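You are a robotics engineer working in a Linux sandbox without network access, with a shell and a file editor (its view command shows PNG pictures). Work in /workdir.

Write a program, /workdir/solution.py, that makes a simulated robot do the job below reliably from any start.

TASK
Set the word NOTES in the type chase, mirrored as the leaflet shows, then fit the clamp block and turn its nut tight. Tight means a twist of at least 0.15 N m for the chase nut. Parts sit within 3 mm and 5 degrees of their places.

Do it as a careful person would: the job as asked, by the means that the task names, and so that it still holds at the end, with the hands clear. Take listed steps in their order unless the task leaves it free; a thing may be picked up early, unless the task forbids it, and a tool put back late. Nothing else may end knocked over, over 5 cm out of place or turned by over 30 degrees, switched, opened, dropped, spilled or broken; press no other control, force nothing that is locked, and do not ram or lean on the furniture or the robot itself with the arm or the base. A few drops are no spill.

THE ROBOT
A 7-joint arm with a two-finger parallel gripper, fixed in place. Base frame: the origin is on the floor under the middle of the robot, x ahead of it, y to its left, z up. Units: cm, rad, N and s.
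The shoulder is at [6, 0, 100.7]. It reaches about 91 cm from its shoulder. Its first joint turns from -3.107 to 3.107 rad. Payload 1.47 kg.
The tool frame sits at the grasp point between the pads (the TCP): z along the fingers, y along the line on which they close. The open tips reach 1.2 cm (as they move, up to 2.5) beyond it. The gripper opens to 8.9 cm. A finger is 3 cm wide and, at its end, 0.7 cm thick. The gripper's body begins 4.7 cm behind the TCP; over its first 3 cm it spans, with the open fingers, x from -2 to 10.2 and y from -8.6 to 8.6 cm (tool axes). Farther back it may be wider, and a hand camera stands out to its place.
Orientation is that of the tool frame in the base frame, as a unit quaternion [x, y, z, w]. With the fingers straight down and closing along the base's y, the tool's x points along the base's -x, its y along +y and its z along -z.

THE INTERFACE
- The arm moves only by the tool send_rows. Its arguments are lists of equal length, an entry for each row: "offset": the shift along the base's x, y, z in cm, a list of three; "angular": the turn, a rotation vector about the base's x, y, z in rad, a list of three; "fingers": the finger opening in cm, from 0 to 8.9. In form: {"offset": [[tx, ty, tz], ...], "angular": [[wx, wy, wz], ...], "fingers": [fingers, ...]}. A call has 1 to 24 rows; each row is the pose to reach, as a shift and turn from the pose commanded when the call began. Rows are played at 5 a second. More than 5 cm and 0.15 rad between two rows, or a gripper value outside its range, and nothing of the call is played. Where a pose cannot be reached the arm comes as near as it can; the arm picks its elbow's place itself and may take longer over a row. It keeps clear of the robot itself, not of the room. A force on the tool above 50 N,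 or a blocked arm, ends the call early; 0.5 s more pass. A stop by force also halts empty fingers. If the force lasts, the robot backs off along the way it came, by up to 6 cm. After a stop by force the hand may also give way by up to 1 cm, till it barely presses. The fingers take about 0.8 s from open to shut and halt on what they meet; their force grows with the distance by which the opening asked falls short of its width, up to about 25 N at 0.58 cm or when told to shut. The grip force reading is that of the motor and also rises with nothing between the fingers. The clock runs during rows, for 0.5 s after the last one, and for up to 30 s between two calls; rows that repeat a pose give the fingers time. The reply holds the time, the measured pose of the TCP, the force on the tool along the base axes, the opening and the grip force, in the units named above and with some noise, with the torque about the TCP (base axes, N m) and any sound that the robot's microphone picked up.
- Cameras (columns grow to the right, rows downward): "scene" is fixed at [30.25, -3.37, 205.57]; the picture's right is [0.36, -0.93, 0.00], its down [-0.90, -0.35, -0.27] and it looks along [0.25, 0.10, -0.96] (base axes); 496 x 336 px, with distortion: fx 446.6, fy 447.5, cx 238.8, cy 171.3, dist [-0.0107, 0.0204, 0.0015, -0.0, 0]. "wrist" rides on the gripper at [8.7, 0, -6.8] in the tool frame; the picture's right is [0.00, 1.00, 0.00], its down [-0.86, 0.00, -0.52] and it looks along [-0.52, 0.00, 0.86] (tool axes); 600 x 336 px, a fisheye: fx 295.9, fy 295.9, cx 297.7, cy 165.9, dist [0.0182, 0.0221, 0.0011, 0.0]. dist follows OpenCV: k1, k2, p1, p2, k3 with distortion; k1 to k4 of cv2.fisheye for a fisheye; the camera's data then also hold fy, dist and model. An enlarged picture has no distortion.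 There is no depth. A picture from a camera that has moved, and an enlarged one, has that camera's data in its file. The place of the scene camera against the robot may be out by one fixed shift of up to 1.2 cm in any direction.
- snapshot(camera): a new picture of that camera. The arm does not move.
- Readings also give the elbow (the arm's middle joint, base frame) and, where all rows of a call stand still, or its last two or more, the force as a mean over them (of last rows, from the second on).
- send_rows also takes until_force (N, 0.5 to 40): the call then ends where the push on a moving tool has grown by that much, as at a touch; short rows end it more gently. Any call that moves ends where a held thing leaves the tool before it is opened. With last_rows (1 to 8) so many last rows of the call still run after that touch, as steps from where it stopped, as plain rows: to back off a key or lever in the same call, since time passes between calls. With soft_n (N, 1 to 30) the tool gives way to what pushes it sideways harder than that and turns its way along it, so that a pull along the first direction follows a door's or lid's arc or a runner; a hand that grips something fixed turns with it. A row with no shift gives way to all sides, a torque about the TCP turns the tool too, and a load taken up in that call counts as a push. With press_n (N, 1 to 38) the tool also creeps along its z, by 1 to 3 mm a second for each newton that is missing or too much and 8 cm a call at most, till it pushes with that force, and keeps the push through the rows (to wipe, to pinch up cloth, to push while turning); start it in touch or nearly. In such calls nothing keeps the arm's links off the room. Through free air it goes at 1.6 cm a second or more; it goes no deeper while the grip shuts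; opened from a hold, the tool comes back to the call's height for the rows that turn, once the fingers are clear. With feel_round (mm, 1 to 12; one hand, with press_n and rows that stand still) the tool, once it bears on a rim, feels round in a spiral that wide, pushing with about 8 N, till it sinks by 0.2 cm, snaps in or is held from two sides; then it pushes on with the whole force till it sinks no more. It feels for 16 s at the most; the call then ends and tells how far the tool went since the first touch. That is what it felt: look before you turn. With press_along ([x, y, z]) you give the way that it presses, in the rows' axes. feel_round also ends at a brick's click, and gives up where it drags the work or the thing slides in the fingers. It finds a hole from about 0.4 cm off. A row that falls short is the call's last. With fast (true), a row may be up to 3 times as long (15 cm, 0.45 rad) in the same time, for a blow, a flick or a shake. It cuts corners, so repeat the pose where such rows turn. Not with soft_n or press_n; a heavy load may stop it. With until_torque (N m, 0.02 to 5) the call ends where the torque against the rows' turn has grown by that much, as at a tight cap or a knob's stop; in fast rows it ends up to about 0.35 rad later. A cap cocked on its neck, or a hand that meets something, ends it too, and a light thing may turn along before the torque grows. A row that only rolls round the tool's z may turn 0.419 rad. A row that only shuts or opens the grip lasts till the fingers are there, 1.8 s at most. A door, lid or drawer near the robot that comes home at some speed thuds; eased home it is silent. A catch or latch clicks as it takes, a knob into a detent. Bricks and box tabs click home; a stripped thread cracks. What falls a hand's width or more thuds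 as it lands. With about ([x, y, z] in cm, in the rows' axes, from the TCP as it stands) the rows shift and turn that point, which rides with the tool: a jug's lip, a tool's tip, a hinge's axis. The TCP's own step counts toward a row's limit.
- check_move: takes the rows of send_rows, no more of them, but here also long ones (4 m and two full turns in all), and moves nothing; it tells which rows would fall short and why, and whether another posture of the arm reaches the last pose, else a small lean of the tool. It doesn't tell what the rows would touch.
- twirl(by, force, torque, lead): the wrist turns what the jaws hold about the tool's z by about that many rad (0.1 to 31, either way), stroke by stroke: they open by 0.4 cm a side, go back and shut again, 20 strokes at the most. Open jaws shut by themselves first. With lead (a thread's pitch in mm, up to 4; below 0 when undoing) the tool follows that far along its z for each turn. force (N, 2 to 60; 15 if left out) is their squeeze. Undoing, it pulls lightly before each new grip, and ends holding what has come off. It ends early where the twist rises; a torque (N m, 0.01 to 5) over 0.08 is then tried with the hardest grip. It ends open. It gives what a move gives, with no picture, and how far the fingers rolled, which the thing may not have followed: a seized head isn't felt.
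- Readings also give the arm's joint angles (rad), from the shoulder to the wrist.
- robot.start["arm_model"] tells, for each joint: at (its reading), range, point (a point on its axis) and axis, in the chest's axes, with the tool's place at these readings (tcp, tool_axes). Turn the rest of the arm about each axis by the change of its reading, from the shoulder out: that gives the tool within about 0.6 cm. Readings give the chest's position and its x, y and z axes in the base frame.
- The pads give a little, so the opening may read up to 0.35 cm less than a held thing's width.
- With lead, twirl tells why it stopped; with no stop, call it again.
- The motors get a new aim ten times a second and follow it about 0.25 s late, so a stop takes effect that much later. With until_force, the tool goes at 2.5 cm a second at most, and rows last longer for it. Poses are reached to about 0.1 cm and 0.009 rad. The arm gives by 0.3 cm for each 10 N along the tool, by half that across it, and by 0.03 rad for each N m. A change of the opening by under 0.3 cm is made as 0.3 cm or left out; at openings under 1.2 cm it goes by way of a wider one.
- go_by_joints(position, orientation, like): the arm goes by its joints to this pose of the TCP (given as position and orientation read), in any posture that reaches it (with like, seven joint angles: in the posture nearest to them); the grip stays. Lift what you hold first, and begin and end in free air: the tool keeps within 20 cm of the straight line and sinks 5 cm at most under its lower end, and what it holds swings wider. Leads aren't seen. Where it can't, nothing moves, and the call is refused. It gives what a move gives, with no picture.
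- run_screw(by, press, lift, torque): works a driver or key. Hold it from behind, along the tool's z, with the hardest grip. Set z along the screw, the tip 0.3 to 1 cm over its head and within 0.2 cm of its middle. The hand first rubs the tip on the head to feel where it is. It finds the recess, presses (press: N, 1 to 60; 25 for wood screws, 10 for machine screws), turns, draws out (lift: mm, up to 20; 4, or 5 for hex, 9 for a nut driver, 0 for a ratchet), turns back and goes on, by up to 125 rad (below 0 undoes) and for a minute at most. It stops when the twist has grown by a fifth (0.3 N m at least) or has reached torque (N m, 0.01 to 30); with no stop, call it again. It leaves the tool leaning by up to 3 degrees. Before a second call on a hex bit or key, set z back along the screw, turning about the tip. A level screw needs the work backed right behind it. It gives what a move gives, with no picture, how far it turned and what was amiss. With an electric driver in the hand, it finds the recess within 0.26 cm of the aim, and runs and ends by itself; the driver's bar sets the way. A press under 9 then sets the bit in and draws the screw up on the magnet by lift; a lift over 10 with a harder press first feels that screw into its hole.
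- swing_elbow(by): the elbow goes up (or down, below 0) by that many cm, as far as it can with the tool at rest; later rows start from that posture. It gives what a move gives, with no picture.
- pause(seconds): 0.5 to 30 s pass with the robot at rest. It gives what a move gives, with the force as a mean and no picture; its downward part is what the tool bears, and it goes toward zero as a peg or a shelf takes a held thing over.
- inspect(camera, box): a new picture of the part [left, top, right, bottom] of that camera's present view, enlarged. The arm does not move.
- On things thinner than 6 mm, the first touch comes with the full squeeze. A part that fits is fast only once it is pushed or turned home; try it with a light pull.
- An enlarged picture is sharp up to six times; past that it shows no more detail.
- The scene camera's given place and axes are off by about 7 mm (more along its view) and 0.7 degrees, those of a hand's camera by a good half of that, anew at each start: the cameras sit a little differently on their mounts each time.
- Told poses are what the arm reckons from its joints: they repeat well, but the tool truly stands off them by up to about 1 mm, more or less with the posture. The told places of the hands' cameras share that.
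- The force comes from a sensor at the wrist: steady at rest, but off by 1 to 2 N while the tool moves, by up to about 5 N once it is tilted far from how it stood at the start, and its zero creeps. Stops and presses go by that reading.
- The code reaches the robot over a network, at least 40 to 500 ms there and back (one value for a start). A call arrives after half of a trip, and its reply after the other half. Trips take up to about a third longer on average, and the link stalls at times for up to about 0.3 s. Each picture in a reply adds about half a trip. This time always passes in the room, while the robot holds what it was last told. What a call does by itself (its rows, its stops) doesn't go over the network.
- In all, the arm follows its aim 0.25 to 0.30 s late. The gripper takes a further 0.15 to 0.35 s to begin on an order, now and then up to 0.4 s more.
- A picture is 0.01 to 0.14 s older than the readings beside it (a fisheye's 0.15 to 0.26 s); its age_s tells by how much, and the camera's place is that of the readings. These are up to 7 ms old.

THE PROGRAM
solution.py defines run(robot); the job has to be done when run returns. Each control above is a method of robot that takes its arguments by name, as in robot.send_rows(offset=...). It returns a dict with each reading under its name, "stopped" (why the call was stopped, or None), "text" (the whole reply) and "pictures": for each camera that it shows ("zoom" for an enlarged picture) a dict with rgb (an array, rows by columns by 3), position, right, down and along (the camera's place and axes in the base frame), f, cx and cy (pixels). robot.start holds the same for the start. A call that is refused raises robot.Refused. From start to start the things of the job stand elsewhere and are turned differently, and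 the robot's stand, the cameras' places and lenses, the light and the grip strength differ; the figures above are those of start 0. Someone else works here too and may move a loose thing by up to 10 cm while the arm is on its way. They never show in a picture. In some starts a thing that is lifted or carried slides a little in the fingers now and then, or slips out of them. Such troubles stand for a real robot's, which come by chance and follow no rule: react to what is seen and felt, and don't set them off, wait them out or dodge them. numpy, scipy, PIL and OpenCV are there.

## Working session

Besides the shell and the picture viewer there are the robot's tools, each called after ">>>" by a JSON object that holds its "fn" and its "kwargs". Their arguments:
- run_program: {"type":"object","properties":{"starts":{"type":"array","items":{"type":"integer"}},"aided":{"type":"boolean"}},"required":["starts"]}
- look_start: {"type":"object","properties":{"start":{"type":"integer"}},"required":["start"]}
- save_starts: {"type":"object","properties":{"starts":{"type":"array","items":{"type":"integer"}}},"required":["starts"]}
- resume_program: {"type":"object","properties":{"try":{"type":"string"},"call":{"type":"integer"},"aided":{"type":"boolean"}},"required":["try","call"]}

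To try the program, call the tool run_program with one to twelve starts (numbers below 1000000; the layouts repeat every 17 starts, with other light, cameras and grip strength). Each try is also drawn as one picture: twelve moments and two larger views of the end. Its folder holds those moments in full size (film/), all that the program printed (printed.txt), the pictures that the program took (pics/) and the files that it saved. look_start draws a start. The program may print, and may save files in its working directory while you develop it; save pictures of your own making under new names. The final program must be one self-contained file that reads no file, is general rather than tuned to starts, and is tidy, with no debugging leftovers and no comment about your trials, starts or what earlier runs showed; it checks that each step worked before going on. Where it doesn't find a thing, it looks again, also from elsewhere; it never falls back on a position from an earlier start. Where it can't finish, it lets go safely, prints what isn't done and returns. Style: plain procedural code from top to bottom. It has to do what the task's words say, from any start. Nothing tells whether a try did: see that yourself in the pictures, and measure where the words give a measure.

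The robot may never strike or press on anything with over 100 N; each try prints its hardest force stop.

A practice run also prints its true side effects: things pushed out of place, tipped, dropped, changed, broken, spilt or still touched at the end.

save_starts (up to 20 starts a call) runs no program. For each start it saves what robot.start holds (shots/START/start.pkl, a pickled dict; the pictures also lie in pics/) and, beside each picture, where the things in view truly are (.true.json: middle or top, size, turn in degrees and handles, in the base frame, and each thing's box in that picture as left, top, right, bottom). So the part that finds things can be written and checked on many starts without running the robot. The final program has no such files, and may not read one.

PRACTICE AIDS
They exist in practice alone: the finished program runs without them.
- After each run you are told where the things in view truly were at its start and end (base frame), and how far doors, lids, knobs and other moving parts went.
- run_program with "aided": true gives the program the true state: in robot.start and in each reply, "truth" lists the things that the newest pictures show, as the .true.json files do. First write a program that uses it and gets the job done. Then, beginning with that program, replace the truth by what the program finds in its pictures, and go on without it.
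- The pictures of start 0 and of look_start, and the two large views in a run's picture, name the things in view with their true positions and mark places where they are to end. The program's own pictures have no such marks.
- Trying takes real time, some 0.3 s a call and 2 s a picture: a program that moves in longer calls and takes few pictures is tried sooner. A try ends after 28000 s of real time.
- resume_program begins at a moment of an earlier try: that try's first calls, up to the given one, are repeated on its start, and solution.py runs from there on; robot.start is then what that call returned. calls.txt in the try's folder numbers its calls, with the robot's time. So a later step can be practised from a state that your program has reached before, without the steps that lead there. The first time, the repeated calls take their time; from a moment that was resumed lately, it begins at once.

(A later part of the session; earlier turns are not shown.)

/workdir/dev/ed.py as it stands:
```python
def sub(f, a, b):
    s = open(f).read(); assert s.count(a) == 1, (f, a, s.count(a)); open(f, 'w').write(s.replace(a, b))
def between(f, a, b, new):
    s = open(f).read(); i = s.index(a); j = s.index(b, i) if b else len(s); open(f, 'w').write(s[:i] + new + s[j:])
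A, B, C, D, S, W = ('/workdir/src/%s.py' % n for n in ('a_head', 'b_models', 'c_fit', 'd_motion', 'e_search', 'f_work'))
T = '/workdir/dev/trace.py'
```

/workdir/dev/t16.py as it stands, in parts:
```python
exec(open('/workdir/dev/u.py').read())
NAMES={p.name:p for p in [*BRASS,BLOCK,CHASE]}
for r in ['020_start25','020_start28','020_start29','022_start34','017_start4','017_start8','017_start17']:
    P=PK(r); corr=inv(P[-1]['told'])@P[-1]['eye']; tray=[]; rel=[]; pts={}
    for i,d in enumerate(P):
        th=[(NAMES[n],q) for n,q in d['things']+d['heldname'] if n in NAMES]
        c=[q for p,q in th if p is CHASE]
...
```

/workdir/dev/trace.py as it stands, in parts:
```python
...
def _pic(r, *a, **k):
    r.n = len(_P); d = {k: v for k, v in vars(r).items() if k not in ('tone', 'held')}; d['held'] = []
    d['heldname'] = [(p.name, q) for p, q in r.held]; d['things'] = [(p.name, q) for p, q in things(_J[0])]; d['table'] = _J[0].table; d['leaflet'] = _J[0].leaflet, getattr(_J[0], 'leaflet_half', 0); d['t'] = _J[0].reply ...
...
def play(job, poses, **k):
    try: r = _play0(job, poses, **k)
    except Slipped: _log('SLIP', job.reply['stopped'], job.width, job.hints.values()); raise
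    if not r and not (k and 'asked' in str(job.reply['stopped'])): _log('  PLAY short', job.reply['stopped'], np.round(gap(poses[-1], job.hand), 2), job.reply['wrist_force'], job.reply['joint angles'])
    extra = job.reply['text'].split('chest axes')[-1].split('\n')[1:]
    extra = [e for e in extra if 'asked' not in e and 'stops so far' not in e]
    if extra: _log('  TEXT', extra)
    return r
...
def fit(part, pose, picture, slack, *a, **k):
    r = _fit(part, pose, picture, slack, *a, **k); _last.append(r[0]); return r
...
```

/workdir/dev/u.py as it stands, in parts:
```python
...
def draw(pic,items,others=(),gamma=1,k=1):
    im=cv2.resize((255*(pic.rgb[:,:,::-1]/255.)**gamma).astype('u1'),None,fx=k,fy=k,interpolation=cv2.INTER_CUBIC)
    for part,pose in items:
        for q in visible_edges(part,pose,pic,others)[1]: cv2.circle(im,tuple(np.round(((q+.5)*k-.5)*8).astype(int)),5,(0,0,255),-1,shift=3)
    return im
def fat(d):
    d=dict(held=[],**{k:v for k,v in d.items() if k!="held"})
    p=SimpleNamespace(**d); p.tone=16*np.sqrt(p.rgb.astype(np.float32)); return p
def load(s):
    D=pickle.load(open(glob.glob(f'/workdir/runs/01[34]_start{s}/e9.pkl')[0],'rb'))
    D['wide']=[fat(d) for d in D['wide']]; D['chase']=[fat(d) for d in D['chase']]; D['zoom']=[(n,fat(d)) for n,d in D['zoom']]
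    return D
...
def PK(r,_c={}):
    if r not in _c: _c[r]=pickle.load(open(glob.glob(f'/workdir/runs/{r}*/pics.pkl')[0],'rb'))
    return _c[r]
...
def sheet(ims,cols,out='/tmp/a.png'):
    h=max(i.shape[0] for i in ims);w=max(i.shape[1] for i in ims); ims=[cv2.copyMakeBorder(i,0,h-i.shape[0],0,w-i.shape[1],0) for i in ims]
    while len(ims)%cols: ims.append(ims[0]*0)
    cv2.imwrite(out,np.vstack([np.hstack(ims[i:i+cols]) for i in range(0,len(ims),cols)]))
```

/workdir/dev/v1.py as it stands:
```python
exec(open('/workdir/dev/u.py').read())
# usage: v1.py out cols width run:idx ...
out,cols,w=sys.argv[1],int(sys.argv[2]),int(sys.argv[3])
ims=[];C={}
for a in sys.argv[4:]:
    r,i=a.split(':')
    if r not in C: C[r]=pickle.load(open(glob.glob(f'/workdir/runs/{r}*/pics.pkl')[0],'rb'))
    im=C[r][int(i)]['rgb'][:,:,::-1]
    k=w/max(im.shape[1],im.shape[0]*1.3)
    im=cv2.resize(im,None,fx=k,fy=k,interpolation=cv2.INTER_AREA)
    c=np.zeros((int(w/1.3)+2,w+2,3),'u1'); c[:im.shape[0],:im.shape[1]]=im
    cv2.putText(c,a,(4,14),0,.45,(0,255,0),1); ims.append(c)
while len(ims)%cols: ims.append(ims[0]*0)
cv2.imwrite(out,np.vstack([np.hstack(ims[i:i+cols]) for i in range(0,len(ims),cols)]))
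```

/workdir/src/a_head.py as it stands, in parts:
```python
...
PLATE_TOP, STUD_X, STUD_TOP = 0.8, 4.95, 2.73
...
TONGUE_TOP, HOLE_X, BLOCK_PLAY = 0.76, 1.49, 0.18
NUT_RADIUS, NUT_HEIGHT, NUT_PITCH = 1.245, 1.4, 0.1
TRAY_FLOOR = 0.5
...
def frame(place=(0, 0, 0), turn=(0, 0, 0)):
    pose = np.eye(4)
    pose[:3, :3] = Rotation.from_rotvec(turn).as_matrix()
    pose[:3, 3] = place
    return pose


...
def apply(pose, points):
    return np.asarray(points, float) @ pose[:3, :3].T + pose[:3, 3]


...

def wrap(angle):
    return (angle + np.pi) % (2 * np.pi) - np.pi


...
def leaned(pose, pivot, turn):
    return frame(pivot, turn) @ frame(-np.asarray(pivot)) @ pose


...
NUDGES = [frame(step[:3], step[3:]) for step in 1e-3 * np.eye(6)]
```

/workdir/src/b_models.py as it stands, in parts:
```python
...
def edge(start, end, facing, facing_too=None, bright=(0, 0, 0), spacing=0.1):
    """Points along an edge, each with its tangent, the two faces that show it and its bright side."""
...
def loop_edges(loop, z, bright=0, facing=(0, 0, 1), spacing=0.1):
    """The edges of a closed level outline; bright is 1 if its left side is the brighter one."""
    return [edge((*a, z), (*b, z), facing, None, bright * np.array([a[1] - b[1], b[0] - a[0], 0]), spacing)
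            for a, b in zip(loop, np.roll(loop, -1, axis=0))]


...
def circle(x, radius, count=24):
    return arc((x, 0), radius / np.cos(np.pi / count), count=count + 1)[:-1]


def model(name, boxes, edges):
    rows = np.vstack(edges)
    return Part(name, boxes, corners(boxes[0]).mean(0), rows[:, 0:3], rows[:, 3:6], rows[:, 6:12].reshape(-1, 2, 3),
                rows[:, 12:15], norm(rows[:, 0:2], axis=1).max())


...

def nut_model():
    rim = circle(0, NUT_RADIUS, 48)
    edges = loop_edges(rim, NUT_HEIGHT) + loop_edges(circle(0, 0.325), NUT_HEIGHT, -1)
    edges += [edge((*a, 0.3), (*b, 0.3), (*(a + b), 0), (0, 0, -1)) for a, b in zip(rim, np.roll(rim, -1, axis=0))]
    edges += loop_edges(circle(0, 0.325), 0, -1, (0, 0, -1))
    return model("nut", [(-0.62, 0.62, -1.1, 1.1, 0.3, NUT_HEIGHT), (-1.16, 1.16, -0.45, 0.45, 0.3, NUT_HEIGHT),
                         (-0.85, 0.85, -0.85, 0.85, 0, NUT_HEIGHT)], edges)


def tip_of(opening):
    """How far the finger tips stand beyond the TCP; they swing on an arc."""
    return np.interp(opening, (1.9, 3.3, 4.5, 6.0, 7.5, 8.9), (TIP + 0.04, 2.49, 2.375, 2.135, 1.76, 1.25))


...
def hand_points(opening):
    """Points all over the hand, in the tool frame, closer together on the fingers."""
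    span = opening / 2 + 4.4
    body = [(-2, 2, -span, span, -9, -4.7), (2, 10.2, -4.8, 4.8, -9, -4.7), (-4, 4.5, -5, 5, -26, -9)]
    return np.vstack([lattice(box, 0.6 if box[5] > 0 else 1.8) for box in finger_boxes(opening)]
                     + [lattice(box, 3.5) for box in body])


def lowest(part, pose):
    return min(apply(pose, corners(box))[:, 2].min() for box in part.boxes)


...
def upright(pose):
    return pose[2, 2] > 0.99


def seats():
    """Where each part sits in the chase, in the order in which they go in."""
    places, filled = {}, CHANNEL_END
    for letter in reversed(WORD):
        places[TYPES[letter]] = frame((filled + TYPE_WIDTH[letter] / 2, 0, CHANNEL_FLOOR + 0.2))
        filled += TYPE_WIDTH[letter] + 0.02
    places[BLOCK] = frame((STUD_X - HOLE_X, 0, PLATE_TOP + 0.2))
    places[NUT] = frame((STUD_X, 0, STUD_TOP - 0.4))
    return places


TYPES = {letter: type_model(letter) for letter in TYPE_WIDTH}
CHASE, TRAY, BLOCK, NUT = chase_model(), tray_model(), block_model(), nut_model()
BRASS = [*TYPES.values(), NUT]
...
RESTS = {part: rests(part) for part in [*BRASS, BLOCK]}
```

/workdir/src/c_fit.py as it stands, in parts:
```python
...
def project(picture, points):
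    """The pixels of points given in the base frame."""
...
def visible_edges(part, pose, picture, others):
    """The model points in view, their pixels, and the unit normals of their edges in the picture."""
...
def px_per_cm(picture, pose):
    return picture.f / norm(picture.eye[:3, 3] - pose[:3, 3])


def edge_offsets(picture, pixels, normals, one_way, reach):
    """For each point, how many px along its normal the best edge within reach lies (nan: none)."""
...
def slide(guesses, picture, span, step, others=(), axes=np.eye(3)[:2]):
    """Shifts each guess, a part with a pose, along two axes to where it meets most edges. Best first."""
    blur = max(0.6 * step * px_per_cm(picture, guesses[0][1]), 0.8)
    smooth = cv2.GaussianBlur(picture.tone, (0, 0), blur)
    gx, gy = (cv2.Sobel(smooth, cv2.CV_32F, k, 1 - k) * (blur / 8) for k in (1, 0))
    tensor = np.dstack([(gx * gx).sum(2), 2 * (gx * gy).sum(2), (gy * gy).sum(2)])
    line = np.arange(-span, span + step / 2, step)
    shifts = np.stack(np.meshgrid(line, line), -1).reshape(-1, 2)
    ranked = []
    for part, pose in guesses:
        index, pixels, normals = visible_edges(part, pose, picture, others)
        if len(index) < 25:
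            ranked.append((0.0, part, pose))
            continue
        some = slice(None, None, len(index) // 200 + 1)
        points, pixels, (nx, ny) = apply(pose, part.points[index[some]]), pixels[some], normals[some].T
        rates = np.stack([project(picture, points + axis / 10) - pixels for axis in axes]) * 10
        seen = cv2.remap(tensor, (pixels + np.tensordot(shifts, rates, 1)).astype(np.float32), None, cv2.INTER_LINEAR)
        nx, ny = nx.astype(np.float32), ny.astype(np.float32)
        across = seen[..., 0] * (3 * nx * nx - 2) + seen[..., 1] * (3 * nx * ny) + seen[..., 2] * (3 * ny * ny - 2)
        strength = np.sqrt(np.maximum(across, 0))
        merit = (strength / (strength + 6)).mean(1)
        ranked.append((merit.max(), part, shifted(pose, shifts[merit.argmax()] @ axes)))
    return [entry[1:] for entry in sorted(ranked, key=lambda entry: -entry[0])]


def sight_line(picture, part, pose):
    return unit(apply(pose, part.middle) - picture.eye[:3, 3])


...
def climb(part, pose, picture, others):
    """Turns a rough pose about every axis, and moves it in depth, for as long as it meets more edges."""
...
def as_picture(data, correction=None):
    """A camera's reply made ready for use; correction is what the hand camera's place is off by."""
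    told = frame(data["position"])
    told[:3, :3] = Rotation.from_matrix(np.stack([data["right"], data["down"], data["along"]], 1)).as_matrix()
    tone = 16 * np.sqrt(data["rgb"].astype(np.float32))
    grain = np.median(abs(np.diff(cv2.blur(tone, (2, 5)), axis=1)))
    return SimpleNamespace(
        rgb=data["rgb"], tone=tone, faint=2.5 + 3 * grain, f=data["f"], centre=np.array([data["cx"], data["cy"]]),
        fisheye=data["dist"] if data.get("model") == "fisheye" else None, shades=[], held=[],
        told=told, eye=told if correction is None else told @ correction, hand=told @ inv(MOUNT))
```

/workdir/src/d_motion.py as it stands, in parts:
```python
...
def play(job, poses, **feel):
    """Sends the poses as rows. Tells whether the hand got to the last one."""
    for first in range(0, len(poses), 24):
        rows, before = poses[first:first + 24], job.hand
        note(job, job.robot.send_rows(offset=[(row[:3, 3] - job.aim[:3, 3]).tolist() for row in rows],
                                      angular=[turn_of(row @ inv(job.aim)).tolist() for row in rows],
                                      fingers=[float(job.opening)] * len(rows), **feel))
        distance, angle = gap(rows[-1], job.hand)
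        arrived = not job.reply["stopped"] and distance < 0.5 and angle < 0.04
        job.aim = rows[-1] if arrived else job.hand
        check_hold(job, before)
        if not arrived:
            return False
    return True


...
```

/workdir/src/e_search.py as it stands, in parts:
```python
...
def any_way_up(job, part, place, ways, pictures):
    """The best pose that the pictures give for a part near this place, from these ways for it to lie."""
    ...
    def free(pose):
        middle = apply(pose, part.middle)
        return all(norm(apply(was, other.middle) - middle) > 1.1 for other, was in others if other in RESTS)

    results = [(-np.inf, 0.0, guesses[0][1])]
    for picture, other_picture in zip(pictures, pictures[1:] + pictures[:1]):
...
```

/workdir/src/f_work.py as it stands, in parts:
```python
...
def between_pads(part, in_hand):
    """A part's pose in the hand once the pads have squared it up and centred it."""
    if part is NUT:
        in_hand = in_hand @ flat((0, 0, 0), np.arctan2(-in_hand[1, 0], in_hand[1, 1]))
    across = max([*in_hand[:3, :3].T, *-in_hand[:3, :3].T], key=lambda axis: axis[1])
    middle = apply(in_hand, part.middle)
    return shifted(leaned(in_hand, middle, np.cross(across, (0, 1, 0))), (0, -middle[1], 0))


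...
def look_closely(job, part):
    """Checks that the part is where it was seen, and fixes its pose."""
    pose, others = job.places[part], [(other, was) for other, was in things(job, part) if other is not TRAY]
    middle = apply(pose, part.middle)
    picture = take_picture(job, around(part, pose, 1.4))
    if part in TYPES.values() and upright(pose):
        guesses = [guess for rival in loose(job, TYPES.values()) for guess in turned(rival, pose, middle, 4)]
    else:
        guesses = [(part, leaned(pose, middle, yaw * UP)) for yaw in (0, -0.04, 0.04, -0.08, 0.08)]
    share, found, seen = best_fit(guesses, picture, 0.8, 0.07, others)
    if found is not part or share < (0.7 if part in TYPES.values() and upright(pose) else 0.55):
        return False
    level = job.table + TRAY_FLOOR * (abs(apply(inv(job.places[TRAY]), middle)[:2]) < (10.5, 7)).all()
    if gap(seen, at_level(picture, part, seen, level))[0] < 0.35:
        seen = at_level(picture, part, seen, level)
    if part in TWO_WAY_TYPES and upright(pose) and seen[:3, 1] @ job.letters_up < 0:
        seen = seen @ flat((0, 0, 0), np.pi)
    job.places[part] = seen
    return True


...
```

```bash
cd /workdir && sed -i "s/if 'asked' not in e and 'stops so far' not in e/if 'asked' not in e and 'so far' not in e/" dev/trace.py; grep -A1 "PLAY short" runs/030_start7/trace.txt | cut -c1-330 | head -4; grep -v "TEXT\|RETRY\|best_fit\|  hand p\|  chase p\|  joints\|  seat p" runs/030_start7/trace.txt | awk '$1>940' | tr -s ' '| cut -c1-170 | head -40; grep -h DROP runs/030*/trace.txt | tr -s ' '; python3 - <<'EOF'
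import pickle,glob,numpy as np
np.set_printoptions(precision=2,suppress=True,linewidth=200)
s=pickle.load(open(sorted(glob.glob('shots/*/start.pkl'))[0],'rb'))
for k,v in s['arm_model'].items(): print(k,np.array(v).tolist())
EOF
```

```text
 751.1   PLAY short stopped in row 9: the arm was blocked (forearm on something outside); the commanded pose is now the measured one [1.93 0.05] [-0.4, 0.9, -0.2] [-0.103, 1.393, 0.141, 0.883, 2.079, -1.62, -0.684]
 751.1   TEXT ['hardest press of base, trunk or arm so far: 50 N', 'stopped in row 9: the arm was blocked (forearm on something outside); the commanded pose is now the measured one']
 947.8 insert True [-0.06 -0.03 0.05]
 951.2 seated type N [-0.06 -0.06 -0. ] [-0. 0. 0.7]
 957.9 chase [60.8 -6.97 73.98] [ -0. 0. -90.] cal [-0.32 0.07 0.7 ] [-0. 0.1 0.1]
 968.4 all there []
 983.0 pick clamp block True 1.93
 998.6 felt [-0.05 0. -0. ] [-1.1, -0.1, -1.3]
1005.4 insert True [ 0.03 0.07 -0.14]
1008.9 seated clamp block [-0.06 0.04 -0. ] [ 0. 0. -0.2]
1021.7 SLIP stopped in row 5: the held thing left the tool; the commanded pose is now the measured one 0.0 dict_values([[array([71.29, -4.7 , 77.38])]])
1053.7 ANYWAY [142, 143, 144] nut [72.53 -2.54 74.28] 0.83 mid [72.11 -2.55 74.88] up [-1. 0.09 -0. ] z [ 0.25 -0.97 -0. ]
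1053.7 GRIP nut lean 0.50 roll 0.00 3.5800000000000005
1086.3 pick nut True 2.32
1086.3 SLID p146 [0.72 0.81 0.81 0.79 0.8 ] [0.18 0. 0.2 ] [ 0.2 -0. 0.1] 2.32
1086.3 CANNOT SEAT 1.57 -7.917352632257732
1104.2 PUT DOWN [ 52.49 -28.49 79.64] lean 0.01 [-0.436, 0.475, -0.12, 1.93, 0.08, 0.735, 1.491]
1104.2 GRIP nut lean 0.50 roll 0.00 3.5800000000000005
1114.2 GRIP nut lean 0.50 roll 0.00 3.5800000000000005
1123.0 pick nut True 2.32
1123.0 SLID p148 [0.83 0.82 0.66 0.7 0.82] [-0.13 0.02 -0.26] [ 1. -0. 0.] 2.32
1123.0 CANNOT SEAT 1.07 1.0883506514186114
1129.0 ELBOW [-1.494, 0.932, 0.747, 1.628, 0.438, 1.21, -2.136] [11.49, -25.51, 115.1] -> [-1.213, 0.803, 0.37, 1.602, 0.728, 1.339, -2.304] [16.29, -22.31, 117.61] [0.05
1138.3 PUT DOWN [ 51.88 -29.59 79.24] lean 1.07 [-1.204, 0.874, 0.363, 1.585, 0.717, 1.302, -2.339]
1153.3 pick nut True 2.48
1165.0 insert True [ 0.02 0.02 -0.64]
1168.5 NOT AT SEAT p152 nut [0.44] False
1179.6 ANYWAY [153, 154, 155] nut [ 60.8 -11.92 77.16] 0.87 mid [ 60.83 -12.01 76.15] up [-0. 0.01 1. ] z [ 0.01 -0.01 1. ]
1206.4 pick nut True 2.48
1217.1 insert True [ 0. 0.02 -0.61]
1220.5 NOT AT SEAT p159 nut [0.43] False
1231.7 ANYWAY [160, 161, 162] nut [ 60.8 -11.96 77.16] 0.87 mid [ 60.83 -12. 76.21] up [-0.01 0.01 1. ] z [ 0.01 -0.01 1. ]
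1259.8 pick nut True 2.45
1270.6 insert True [ 0. -0.04 -0.62]
1274.1 NOT AT SEAT p166 nut [0.45] False
1285.1 ANYWAY [167, 168, 169] nut [ 60.78 -11.93 77.16] 0.88 mid [ 60.77 -11.92 76.15] up [0. 0.01 1. ] z [ 0.01 -0. 1. ]
1313.7 pick nut True 2.32
1324.4 insert True [-0.01 -0.01 -0.57]
1327.8 NOT AT SEAT p173 nut [0.42] False
1338.8 ANYWAY [174, 175, 176] nut [ 60.8 -11.91 77.16] 0.88 mid [ 60.74 -11.91 76.16] up [0.01 0.01 1. ] z [ 0.01 -0.01 1. ]
1366.1 pick nut True 2.32
1376.7 insert True [ 0.03 0.05 -0.58]
 181.7 DROP type E of 4 12 [42.35 18.91 80.71] in chase [-20.87 -8.34 6.74] in tray [ 1.02 -4.19]
 552.6 DROP clamp block of 12 13 [50.77 -3.76 81.05] in chase [ 1.87 -0.03 7.08] in tray [24.87 -8.18]
 291.9 DROP type N of 6 10 [59.67 -0.82 80.66] in chase [-6.2 -1.14 6.67] in tray [20.33 -5.83]
 538.4 DROP clamp block of 2 11 [ 63.95 -26.64 81.1 ] in chase [19.69 3. 7.11] in tray [ 44.67 -15.48]
 716.7 DROP nut of 5 8 [ 58.1 -11.49 80.44] in chase [ 4.44 -2.69 6.45] in tray [ 28.67 -12.68]
 99.7 DROP type S of 8 8 [61. 4.66 80.85] in chase [-6.57 0.03 6.67] in tray [16.44 0.76]
 261.0 DROP type E of 3 12 [56.76 23. 80.83] in chase [-24.91 -4.16 6.65] in tray [-2.13 -2.29]
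 483.5 DROP type T of 10 12 [60.93 1.82 80.92] in chase [-3.84 -0.03 6.74] in tray [19.27 0.51]
 109.4 DROP type S of 2 8 [55.7 9.52 80.67] in chase [-16.47 -5.09 6.69] in tray [7.86 4.19]
 231.6 DROP type E of 10 13 [59.48 0.95 80.72] in chase [-7.95 -1.3 6.74] in tray [16.16 8.52]
 464.0 DROP type T of 9 12 [60.15 -0.36 80.72] in chase [-6.62 -0.64 6.74] in tray [17.43 9.27]
 646.5 DROP type O of 10 10 [60.82 -4.91 80.66] in chase [-2.08 0.01 6.69] in tray [21.92 10.23]
at [0.78278, 0.04311, 0.02566, 1.65265, -0.00087, 1.44478, -2.33333]
range [[-3.05433, 3.05433], [-2.02458, 2.05949], [-3.05433, 3.05433], [-0.05236, 3.15905], [-3.05433, 3.05433], [-1.65806, 3.10669], [-3.05433, 3.05433]]
point [[6.0, 0.0, 0.0], [6.0, 0.0, 0.0], [6.89, 0.89, 29.27], [10.52, 4.68, 29.05], [34.66, 29.95, 32.47], [34.66, 29.95, 32.47], [39.92, 35.46, 22.78]]
axis [[0.0, 0.0, 1.0], [-0.7052, 0.709, 0.0], [0.0305, 0.0304, 0.9991], [-0.7231, 0.6908, 0.0011], [0.6853, 0.7175, -0.1246], [-0.7232, 0.6907, 0.0003], [0.0005, 0.001, -1.0]]
slides [False, False, False, False, False, False, False]
tcp [39.92, 35.47, 7.8]
tool_axes [[-1.0, 0.0, -0.0005], [0.0, 1.0, 0.001], [0.0005, 0.001, -1.0]]
```

```bash
cd /workdir && python3 dev/v1.py /tmp/a.png 4 330 030_start2:72 030_start2:73 030_start2:74 030_start7:142 030_start7:146 030_start7:147 030_start7:149 030_start7:150 030_start7:152 030_start7:153 030_start7:154 030_start7:155
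```

```text
(no output)
```

View /tmp/a.png

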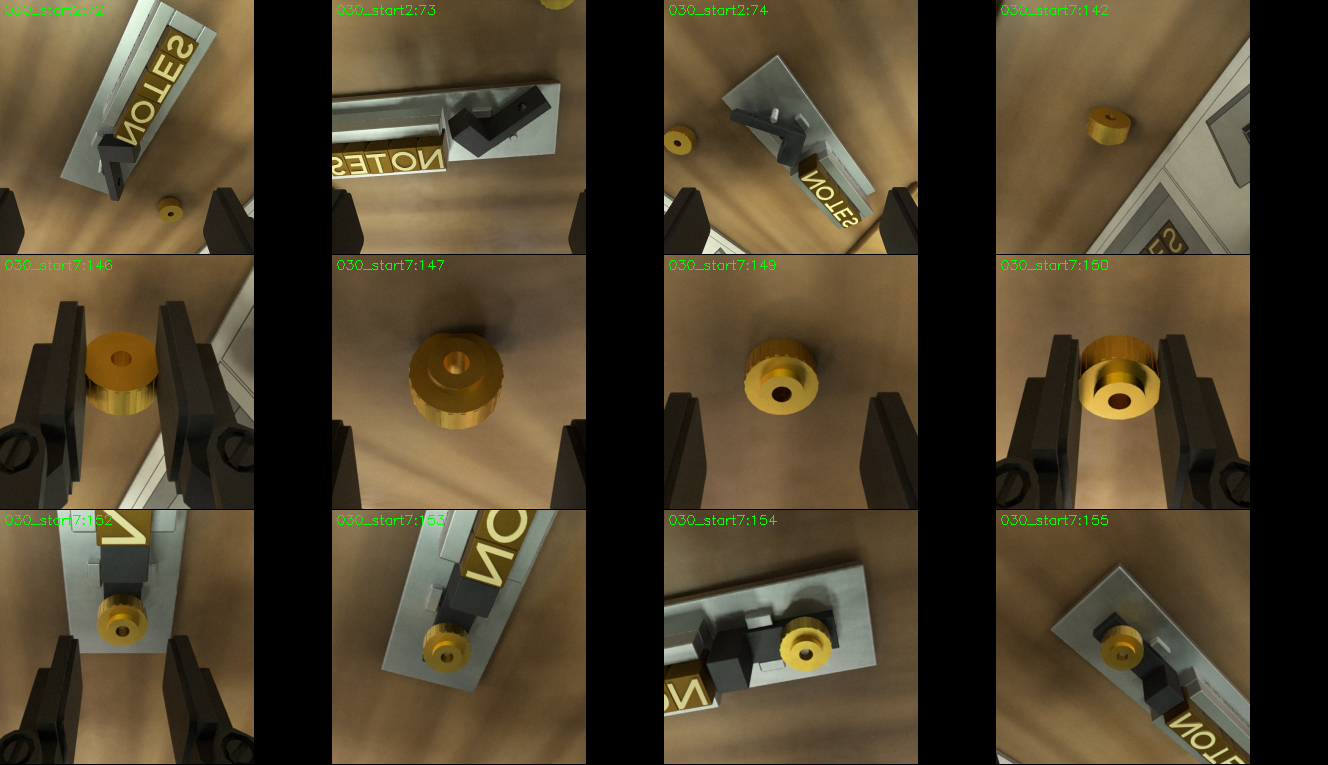

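```bash
cd /workdir && cat > dev/t17.py <<'EOF'
exec(open('/workdir/dev/u.py').read())
from scipy.optimize import least_squares
def mk(v):
    R,zl,rb,zb,rh,rh2=v; H=1.5
    def ring(r,z,down):
        c=circle(0,r,48); n=48
        return [edge((*a,z),(*b,z),(*(a+b),0),(0,0,-1 if down else 1),spacing=.2) for a,b in zip(c,np.roll(c,-1,axis=0))]
    e=ring(R,H,0)+ring(R,zl,1)+ring(rb,zb,1)+loop_edges(circle(0,rh),H,-1,spacing=.2)+loop_edges(circle(0,rh2),zb,0,(0,0,-1),spacing=.2)
    return model('n',[(-0.62,0.62,-1.1,1.1,zl,H),(-1.16,1.16,-.45,.45,zl,H),(-.85,.85,-.85,.85,zl,H),(-.5,.5,-.5,.5,zb,zl)],e)
v=np.array([1.245,.45,.7,0,.325,.325])
P=PK('030_start7'); obs=[]
for i in (146,147,149,150,153,154,155,160,161,162):
    p=fat(P[i]); c=[q for n,q in P[i]['heldname']+P[i]['things'] if n=='nut']
    c=c[0] if c else frame((60.8,-12,75.7))
    q=c@leaned(np.eye(4),(0,0,.9),(np.pi,0,0)); B=mk(v)
    q=climb(B,slide([(B,q)],p,1,.06)[0][1],p,()); obs.append([i,p,q])
P=PK('022_start34')
for i in (47,48,49):
    p=fat(P[i]); obs.append([i,p,[q for n,q in P[i]['heldname']+P[i]['things'] if n=='nut'][0]])
for it in range(5):
    B=mk(v); data=[]
    for o in obs:
        i,p,q=o; s,q=fit(B,q,p,(.3,.3,.3,.1,.1,0)); o[2]=q
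        idx,px,nm=visible_edges(B,q,p,()); off=edge_offsets(p,px,nm,B.bright[idx].any(1),max(2,.1*px_per_cm(p,q))); ok=np.isfinite(off)
        idx,px,nm,off=idx[ok],px[ok],nm[ok],off[ok]; pts=B.points[idx]
        J=[((project(p,apply(q@n,pts))-px)*nm).sum(1)*1e3 for n in NUDGES[:5]]
        K=[]
        for k in range(len(v)):
            w=v.copy(); w[k]+=1e-4; K.append(((project(p,apply(q,mk(w).points[idx]))-px)*nm).sum(1)*1e4)
        data.append((np.array(J).T,np.array(K).T,off,s))
    def res(x):
        out=[(off-J@x[6+5*j:11+5*j]-K@x[:6])*.5 for j,(J,K,off,s) in enumerate(data)]+[[(v[0]+x[0]-1.245)*300],x*2]
        return np.concatenate(out)
    v=v+least_squares(res,np.zeros(6+5*len(data)),loss='soft_l1',f_scale=.4).x[:6]
    print(v,np.round([d[3] for d in data],2))
B=mk(v); sheet([draw(p,[(B,q)],k=300/p.rgb.shape[1]) for i,p,q in obs[:8]],4)
print([ (i,q[2,3].round(2),q[2,2].round(2)) for i,p,q in obs])
EOF
python3 dev/t17.py
```

```text
[ 1.244  0.417  0.741 -0.     0.329  0.324] [0.93 0.93 0.79 0.79 0.8  0.77 0.75 0.8  0.77 0.78 1.   0.91 0.92]
[1.245 0.409 0.75  0.006 0.33  0.326] [0.95 0.99 0.8  0.87 0.85 0.82 0.83 0.84 0.82 0.85 1.   0.91 0.92]
[1.245 0.409 0.752 0.006 0.33  0.326] [0.95 0.99 0.8  0.87 0.85 0.82 0.82 0.85 0.82 0.85 1.   0.91 0.92]
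[1.245 0.409 0.752 0.006 0.33  0.326] [0.95 0.99 0.8  0.87 0.85 0.82 0.82 0.85 0.82 0.85 1.   0.91 0.92]
[1.245 0.409 0.752 0.006 0.33  0.326] [0.95 0.99 0.8  0.87 0.85 0.82 0.82 0.85 0.82 0.85 1.   0.91 0.92]
[(146, np.float64(77.52), np.float64(-0.0)), (147, np.float64(75.02), np.float64(0.0)), (149, np.float64(75.37), np.float64(-1.0)), (150, np.float64(77.79), np.float64(-1.0)), (153, np.float64(77.11), np.float64(-1.0)), (154, np.float64(77.15), np.float64(-1.0)), (155, np.float64(77.15), np.float64(-1.0)), (160, np.float64(77.15), np.float64(-1.0)), (161, np.float64(77.12), np.float64(-1.0)), (162, np.float64(77.15), np.float64(-1.0)), (47, np.float64(73.97), np.float64(1.0)), (48, np.float64(76.46), np.float64(1.0)), (49, np.float64(79.58), np.float64(1.0))]
```

View /tmp/a.png

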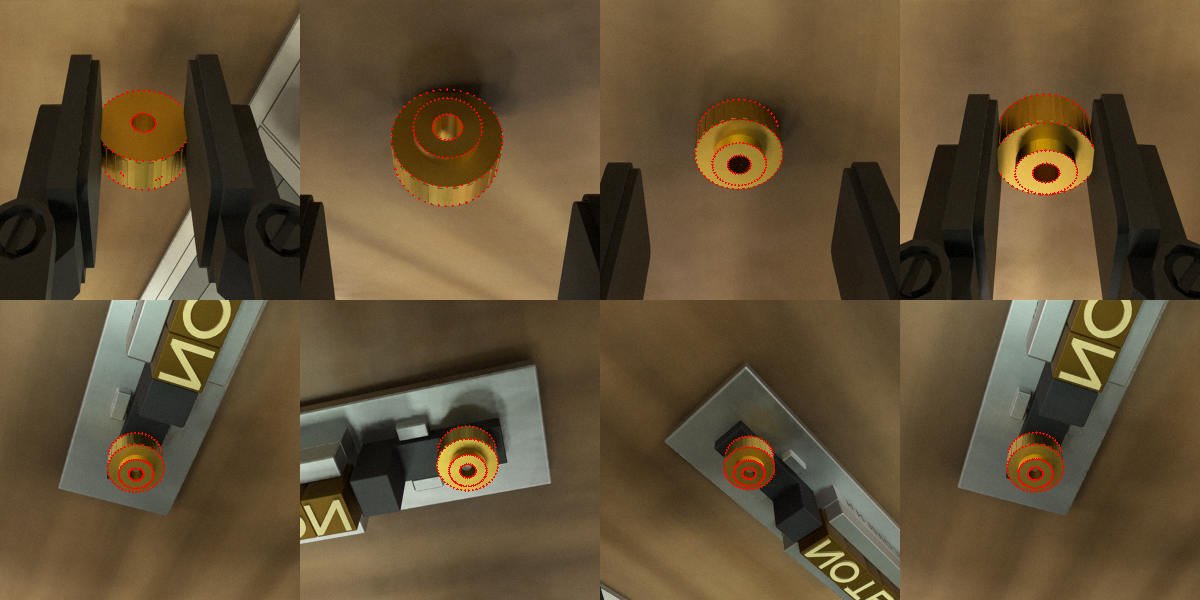

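```bash
cd /workdir && python3 - <<'EOF'
exec(open('dev/ed.py').read())
sub(A,"NUT_RADIUS, NUT_HEIGHT, NUT_PITCH = 1.245, 1.4, 0.1","NUT_RADIUS, NUT_HEIGHT, NUT_PITCH, BOSS_RADIUS, BOSS_HEIGHT = 1.245, 1.5, 0.1, 0.75, 0.41")
between(B,'def nut_model():','def tip_of','''def nut_model():
    """A knurled disc with a boss underneath."""
    rim = circle(0, NUT_RADIUS, 48)
    edges = [edge((*a, z), (*b, z), (*(a + b), 0), (0, 0, facing)) for a, b in zip(rim, np.roll(rim, -1, axis=0))
             for z, facing in ((BOSS_HEIGHT, -1), (NUT_HEIGHT, 1))]
    edges += loop_edges(circle(0, 0.328), NUT_HEIGHT, -1) + loop_edges(circle(0, 0.328), 0, -1, (0, 0, -1))
    edges += loop_edges(circle(0, BOSS_RADIUS), 0, 0, (0, 0, -1))
    disc = [(-x, x, -y, y, BOSS_HEIGHT, NUT_HEIGHT) for x, y in ((0.62, 1.1), (1.16, 0.45), (0.88, 0.88))]
    return model("nut", disc + [(-0.6, 0.6, -0.6, 0.6, 0, BOSS_HEIGHT)], edges)


''')
sub(B,"places[NUT] = frame((STUD_X, 0, STUD_TOP - 0.4))","places[NUT] = frame((STUD_X, 0, STUD_TOP - 0.45))")
sub(B,'''    body = [(-2, 2, -span, span, -9, -4.7), (2, 10.2, -4.8, 4.8, -9, -4.7), (-4, 4.5, -5, 5, -26, -9)]
''','''    body = [(-2, 2, -span, span, -9, -4.7), (2, 10.2, -4.8, 4.8, -9, -4.7), (-4, 4.5, -5, 5, -20, -9),
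            (-7, 7, -7, 7, -29, -20)]
''')
sub(B,'''"""Points all over the hand, in the tool frame, closer together on the fingers."""''','''"""Points all over the hand and the wrist, in the tool frame, closer together on the fingers."""''')
sub(W,'''    if found is not part or share < (0.7 if part in TYPES.values() and upright(pose) else 0.55):
        return False
''','''    if part is NUT:
        flipped = seen @ leaned(np.eye(4), NUT.middle, (np.pi, 0, 0))
        _, share, seen = max((judge(NUT, way, [picture], others) for way in (seen, flipped)), key=first)
    if found is not part or share < (0.7 if part in TYPES.values() and upright(pose) else 0.55):
        return False
''')
sub(A,'''def wrap(angle):''','''def first(entry):
    return entry[0]


def wrap(angle):''')
import re
for f in (C,D,S,W):
    s=open(f).read(); s=re.sub(r'key=lambda (\w+): \1\[0\]\)','key=first)',s); s=re.sub(r'key=lambda (\w+): \1\[0\],','key=first,',s); open(f,'w').write(s)
sub(D,'''    for first in range(0, len(poses), 24):
        rows, before = poses[first:first + 24], job.hand''','''    for sent in range(0, len(poses), 24):
        rows, before = poses[sent:sent + 24], job.hand''')
EOF
grep -n "first" src/*.py | grep -v '"""' | cut -c1-150
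cat > dev/t18.py <<'EOF'
exec(open('/workdir/dev/u.py').read())
NAMES={p.name:p for p in [*BRASS,BLOCK,CHASE,TRAY]}
def case(r,ids,name,place):
    P=PK(r); pics=[fat(P[i]) for i in ids]; d=P[ids[0]]
    job=SimpleNamespace(places={NAMES[n]:q for n,q in d['things'] if n!=name},seated={},table=d['table'])
    return job,NAMES[name],np.array(place),pics
if __name__=='__main__':
    job,part,place,pics=case('030_start2',(72,73,74),'clamp block',(50.77,-3.76,81))
    _j=judge
    def judge(part,pose,*a):
        r=_j(part,pose,*a); print('  %.0f %.2f'%r[:2],apply(r[2],part.middle),'low %.2f'%lowest(part,r[2]),r[2][2,:3],r[2][:3,0]); return r
    s,q=any_way_up(job,part,place,[x for _,x in RESTS[part]],pics)
    sheet([draw(p,[(part,q)],k=420/p.rgb.shape[1]) for p in pics],3)
EOF
python3 dev/t18.py
```

```text
src/a_head.py:72:def first(entry):
src/b_models.py:7:    boxes: list  # its solid, each box as x, y and z from and to; the fingers take it by the first
src/b_models.py:8:    middle: np.ndarray  # of the first box
src/c_fit.py:149:    return max(fits, key=first)
src/e_search.py:200:    pose = max(results, key=first)[2]
src/e_search.py:204:    return max((result for result in results if free(result[2])), key=first, default=results[0])[1:]
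src/e_search.py:219:        share, pose = max((share, pose), any_way_up(job, part, place, aslant, pictures), key=first)
src/f_work.py:60:    return [grip[1:] for grip in sorted(grips, key=first) if grip[0] < np.inf]
src/f_work.py:85:        _, share, seen = max((judge(NUT, way, [picture], others) for way in (seen, flipped)), key=first)
src/f_work.py:231:                      key=first)
src/f_work.py:406:    back = nut.roll - (nut.roll - nut.first) // (np.pi / 4) * (np.pi / 4)
src/f_work.py:444:    nut.first, nut.last = free_roll(job, nut, -1), free_roll(job, nut, 1)
  70 0.55 [52.581 -1.085 73.303] low 72.04 [ 0.937  0.011 -0.35 ] [-0.351 -0.009  0.937]
  162 0.74 [52.167 -2.693 73.631] low 72.39 [ 0.023 -0.98   0.2  ] [0.002 1.    0.023]
  3 0.50 [51.531 -5.303 74.321] low 73.17 [-0.041 -0.991 -0.128] [ 0.561 -0.827 -0.041]
  65 0.54 [52.555 -1.153 73.296] low 72.05 [ 0.938  0.002 -0.346] [-0.346  0.005  0.938]
  37 0.56 [49.239 -0.88  74.267] low 72.50 [-0.162 -0.986 -0.039] [-0.01   0.987 -0.162]
  52 0.60 [49.253 -0.682 74.052] low 71.86 [-0.242 -0.97  -0.032] [-0.023  0.97  -0.242]
  -608 0.32 [52.752 -1.717 79.001] low 77.91 [-0.008 -0.995 -0.103] [-0.008  1.    -0.008]
  -505 0.35 [52.226 -3.95  77.941] low 75.90 [-0.498 -0.003 -0.867] [ 0.252 -0.83  -0.498]
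  -10 0.50 [50.379 -1.549 78.143] low 76.04 [-0.498  0.065 -0.865] [ 0.118  0.859 -0.498]
  -1 0.00 [51.06   0.735 74.821] low 73.02 [-0.427  0.155 -0.891] [ 0.067  0.902 -0.427]
  101 0.57 [50.505 -1.898 77.129] low 75.34 [-0.35  -0.154 -0.924] [ 0.086  0.933 -0.35 ]
  72 0.55 [50.576 -1.912 76.909] low 75.19 [-0.308 -0.071 -0.949] [ 0.166  0.937 -0.308]
```

```bash
cd /workdir && grep -B2 "SLIP" runs/0[12][0-9]_*/trace.txt runs/030*/trace.txt | grep -v "^--" | grep "SLIP\|pick" | sed 's/stopped in //; s/the held thing left the tool; the commanded pose is now the measured one//; s/dict_values//; s/array//g; s/trace.txt//; s/runs.//' | grep -v "SLIP the held" | tr -s ' ' | cut -c1-130
```

```text
017_start29/: 185.7 SLIP row 6: 0.0 ([[([ 48.9 , -15.01, 76.64])]])
017_start29/- 212.6 pick type T True 1.89
017_start29/: 215.6 SLIP row 9: 0.0 ([[([57.37, 0.46, 80.65])]])
017_start29/: 290.7 SLIP row 4: 0.0 ([[([ 50.04, -14.77, 80.38])]])
017_start29/: 355.0 SLIP row 3: 0.0 ([[([ 49.36, -14.14, 80.9 ])]])
020_start28/- 506.2 pick clamp block True 1.92
020_start28/: 509.2 SLIP row 8: 0.0 ([[([54.57, 33.33, 80.88])]])
022_start28/- 185.8 pick type T True 1.88
022_start28/: 188.7 SLIP row 6: 0.0 ([[([39.79, 53.4 , 80.78])]])
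030_start7/:1021.7 SLIP row 5: 0.0 ([[([71.29, -4.7 , 77.38])]])
```

```bash
cd /workdir && python3 - <<'EOF'
exec(open('dev/ed.py').read())
sub(C,'''    tensor = np.dstack([(gx * gx).sum(2), 2 * (gx * gy).sum(2), (gy * gy).sum(2)])
''','''    tensor = np.dstack([(gx * gx).sum(2), 2 * (gx * gy).sum(2), (gy * gy).sum(2)])
    tensor[picture.explained < 2 * blur] *= 0.02
''')
sub(C,'''def sight_line(''','''def explain(picture, known):
    """Marks the edges of these things in the picture, so that a search for something else passes them over."""
    unmarked = np.ones(picture.tone.shape[:2], np.uint8)
    for part, pose in known:
        _, pixels, normals = visible_edges(part, pose, picture, [thing for thing in known if thing[0] is not part])
        along = normals[:, ::-1] * (1, -1) * 0.08 * px_per_cm(picture, pose)
        cv2.polylines(unmarked, np.int32(np.stack([pixels - along, pixels + along], 1).round()), False, 0)
    picture.explained = cv2.distanceTransform(unmarked, cv2.DIST_L2, 3)


def sight_line(''')
sub(C,'''        fisheye=data["dist"] if data.get("model") == "fisheye" else None, shades=[], held=[],
''','''        fisheye=data["dist"] if data.get("model") == "fisheye" else None, shades=[], held=[],
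        explained=np.full(tone.shape[:2], np.inf),
''')
sub(S,'''        return all(norm(apply(was, other.middle) - middle) > 1.1 for other, was in others if other in RESTS)

''','''        return (lowest(part, pose) > job.table - 0.7
                and all(norm(apply(was, other.middle) - middle) > 1.1 for other, was in others if other in RESTS))

    for picture in pictures:
        explain(picture, others)
''')
sub('dev/u.py',"p.tone=16*np.sqrt(p.rgb.astype(np.float32)); return p","p.tone=16*np.sqrt(p.rgb.astype(np.float32)); p.explained=np.full(p.tone.shape[:2],np.inf); return p")
sub(T,"if k not in ('tone', 'held')}","if k not in ('tone', 'held', 'explained')}")
EOF
python3 dev/t18.py
```

```text
  -163 0.44 [51.73  -5.577 74.943] low 73.21 [-0.123 -0.987  0.101] [ 0.535 -0.836 -0.123]
  -124 0.45 [51.788 -5.289 74.559] low 73.36 [-0.043 -0.999  0.018] [ 0.532 -0.846 -0.043]
  -393 0.32 [51.637 -5.251 74.07 ] low 72.92 [ 0.071 -0.991  0.111] [ 0.425 -0.903  0.071]
  -178 0.38 [51.571 -6.629 72.733] low 71.41 [ 0.913  0.006 -0.408] [-0.135  0.385  0.913]
  -277 0.41 [51.483 -3.892 76.362] low 74.26 [-0.51   0.001 -0.86 ] [ 0.235 -0.828 -0.51 ]
  -430 0.33 [49.96  -4.059 75.709] low 73.72 [-0.478 -0.071 -0.876] [ 0.54  -0.693 -0.478]
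  -182 0.39 [49.613 -3.842 74.045] low 72.76 [-0.032 -0.992  0.121] [ 0.565 -0.824 -0.032]
  -291 0.35 [49.84  -3.991 74.831] low 73.13 [-0.438 -0.002 -0.899] [ 0.591 -0.677 -0.438]
  -432 0.37 [48.88  -4.567 77.936] low 76.77 [-0.001  0.988  0.153] [-0.     1.    -0.001]
  -13 0.49 [51.432 -3.679 74.562] low 73.49 [ 0.023 -0.997  0.08 ] [ 0.557 -0.83   0.023]
  -149 0.42 [49.25  -2.218 74.667] low 73.46 [-0.016  0.992  0.128] [-0.002  1.    -0.016]
  -309 0.40 [48.943 -3.515 77.944] low 76.78 [0.016 0.989 0.15 ] [-0.004  1.     0.016]
```

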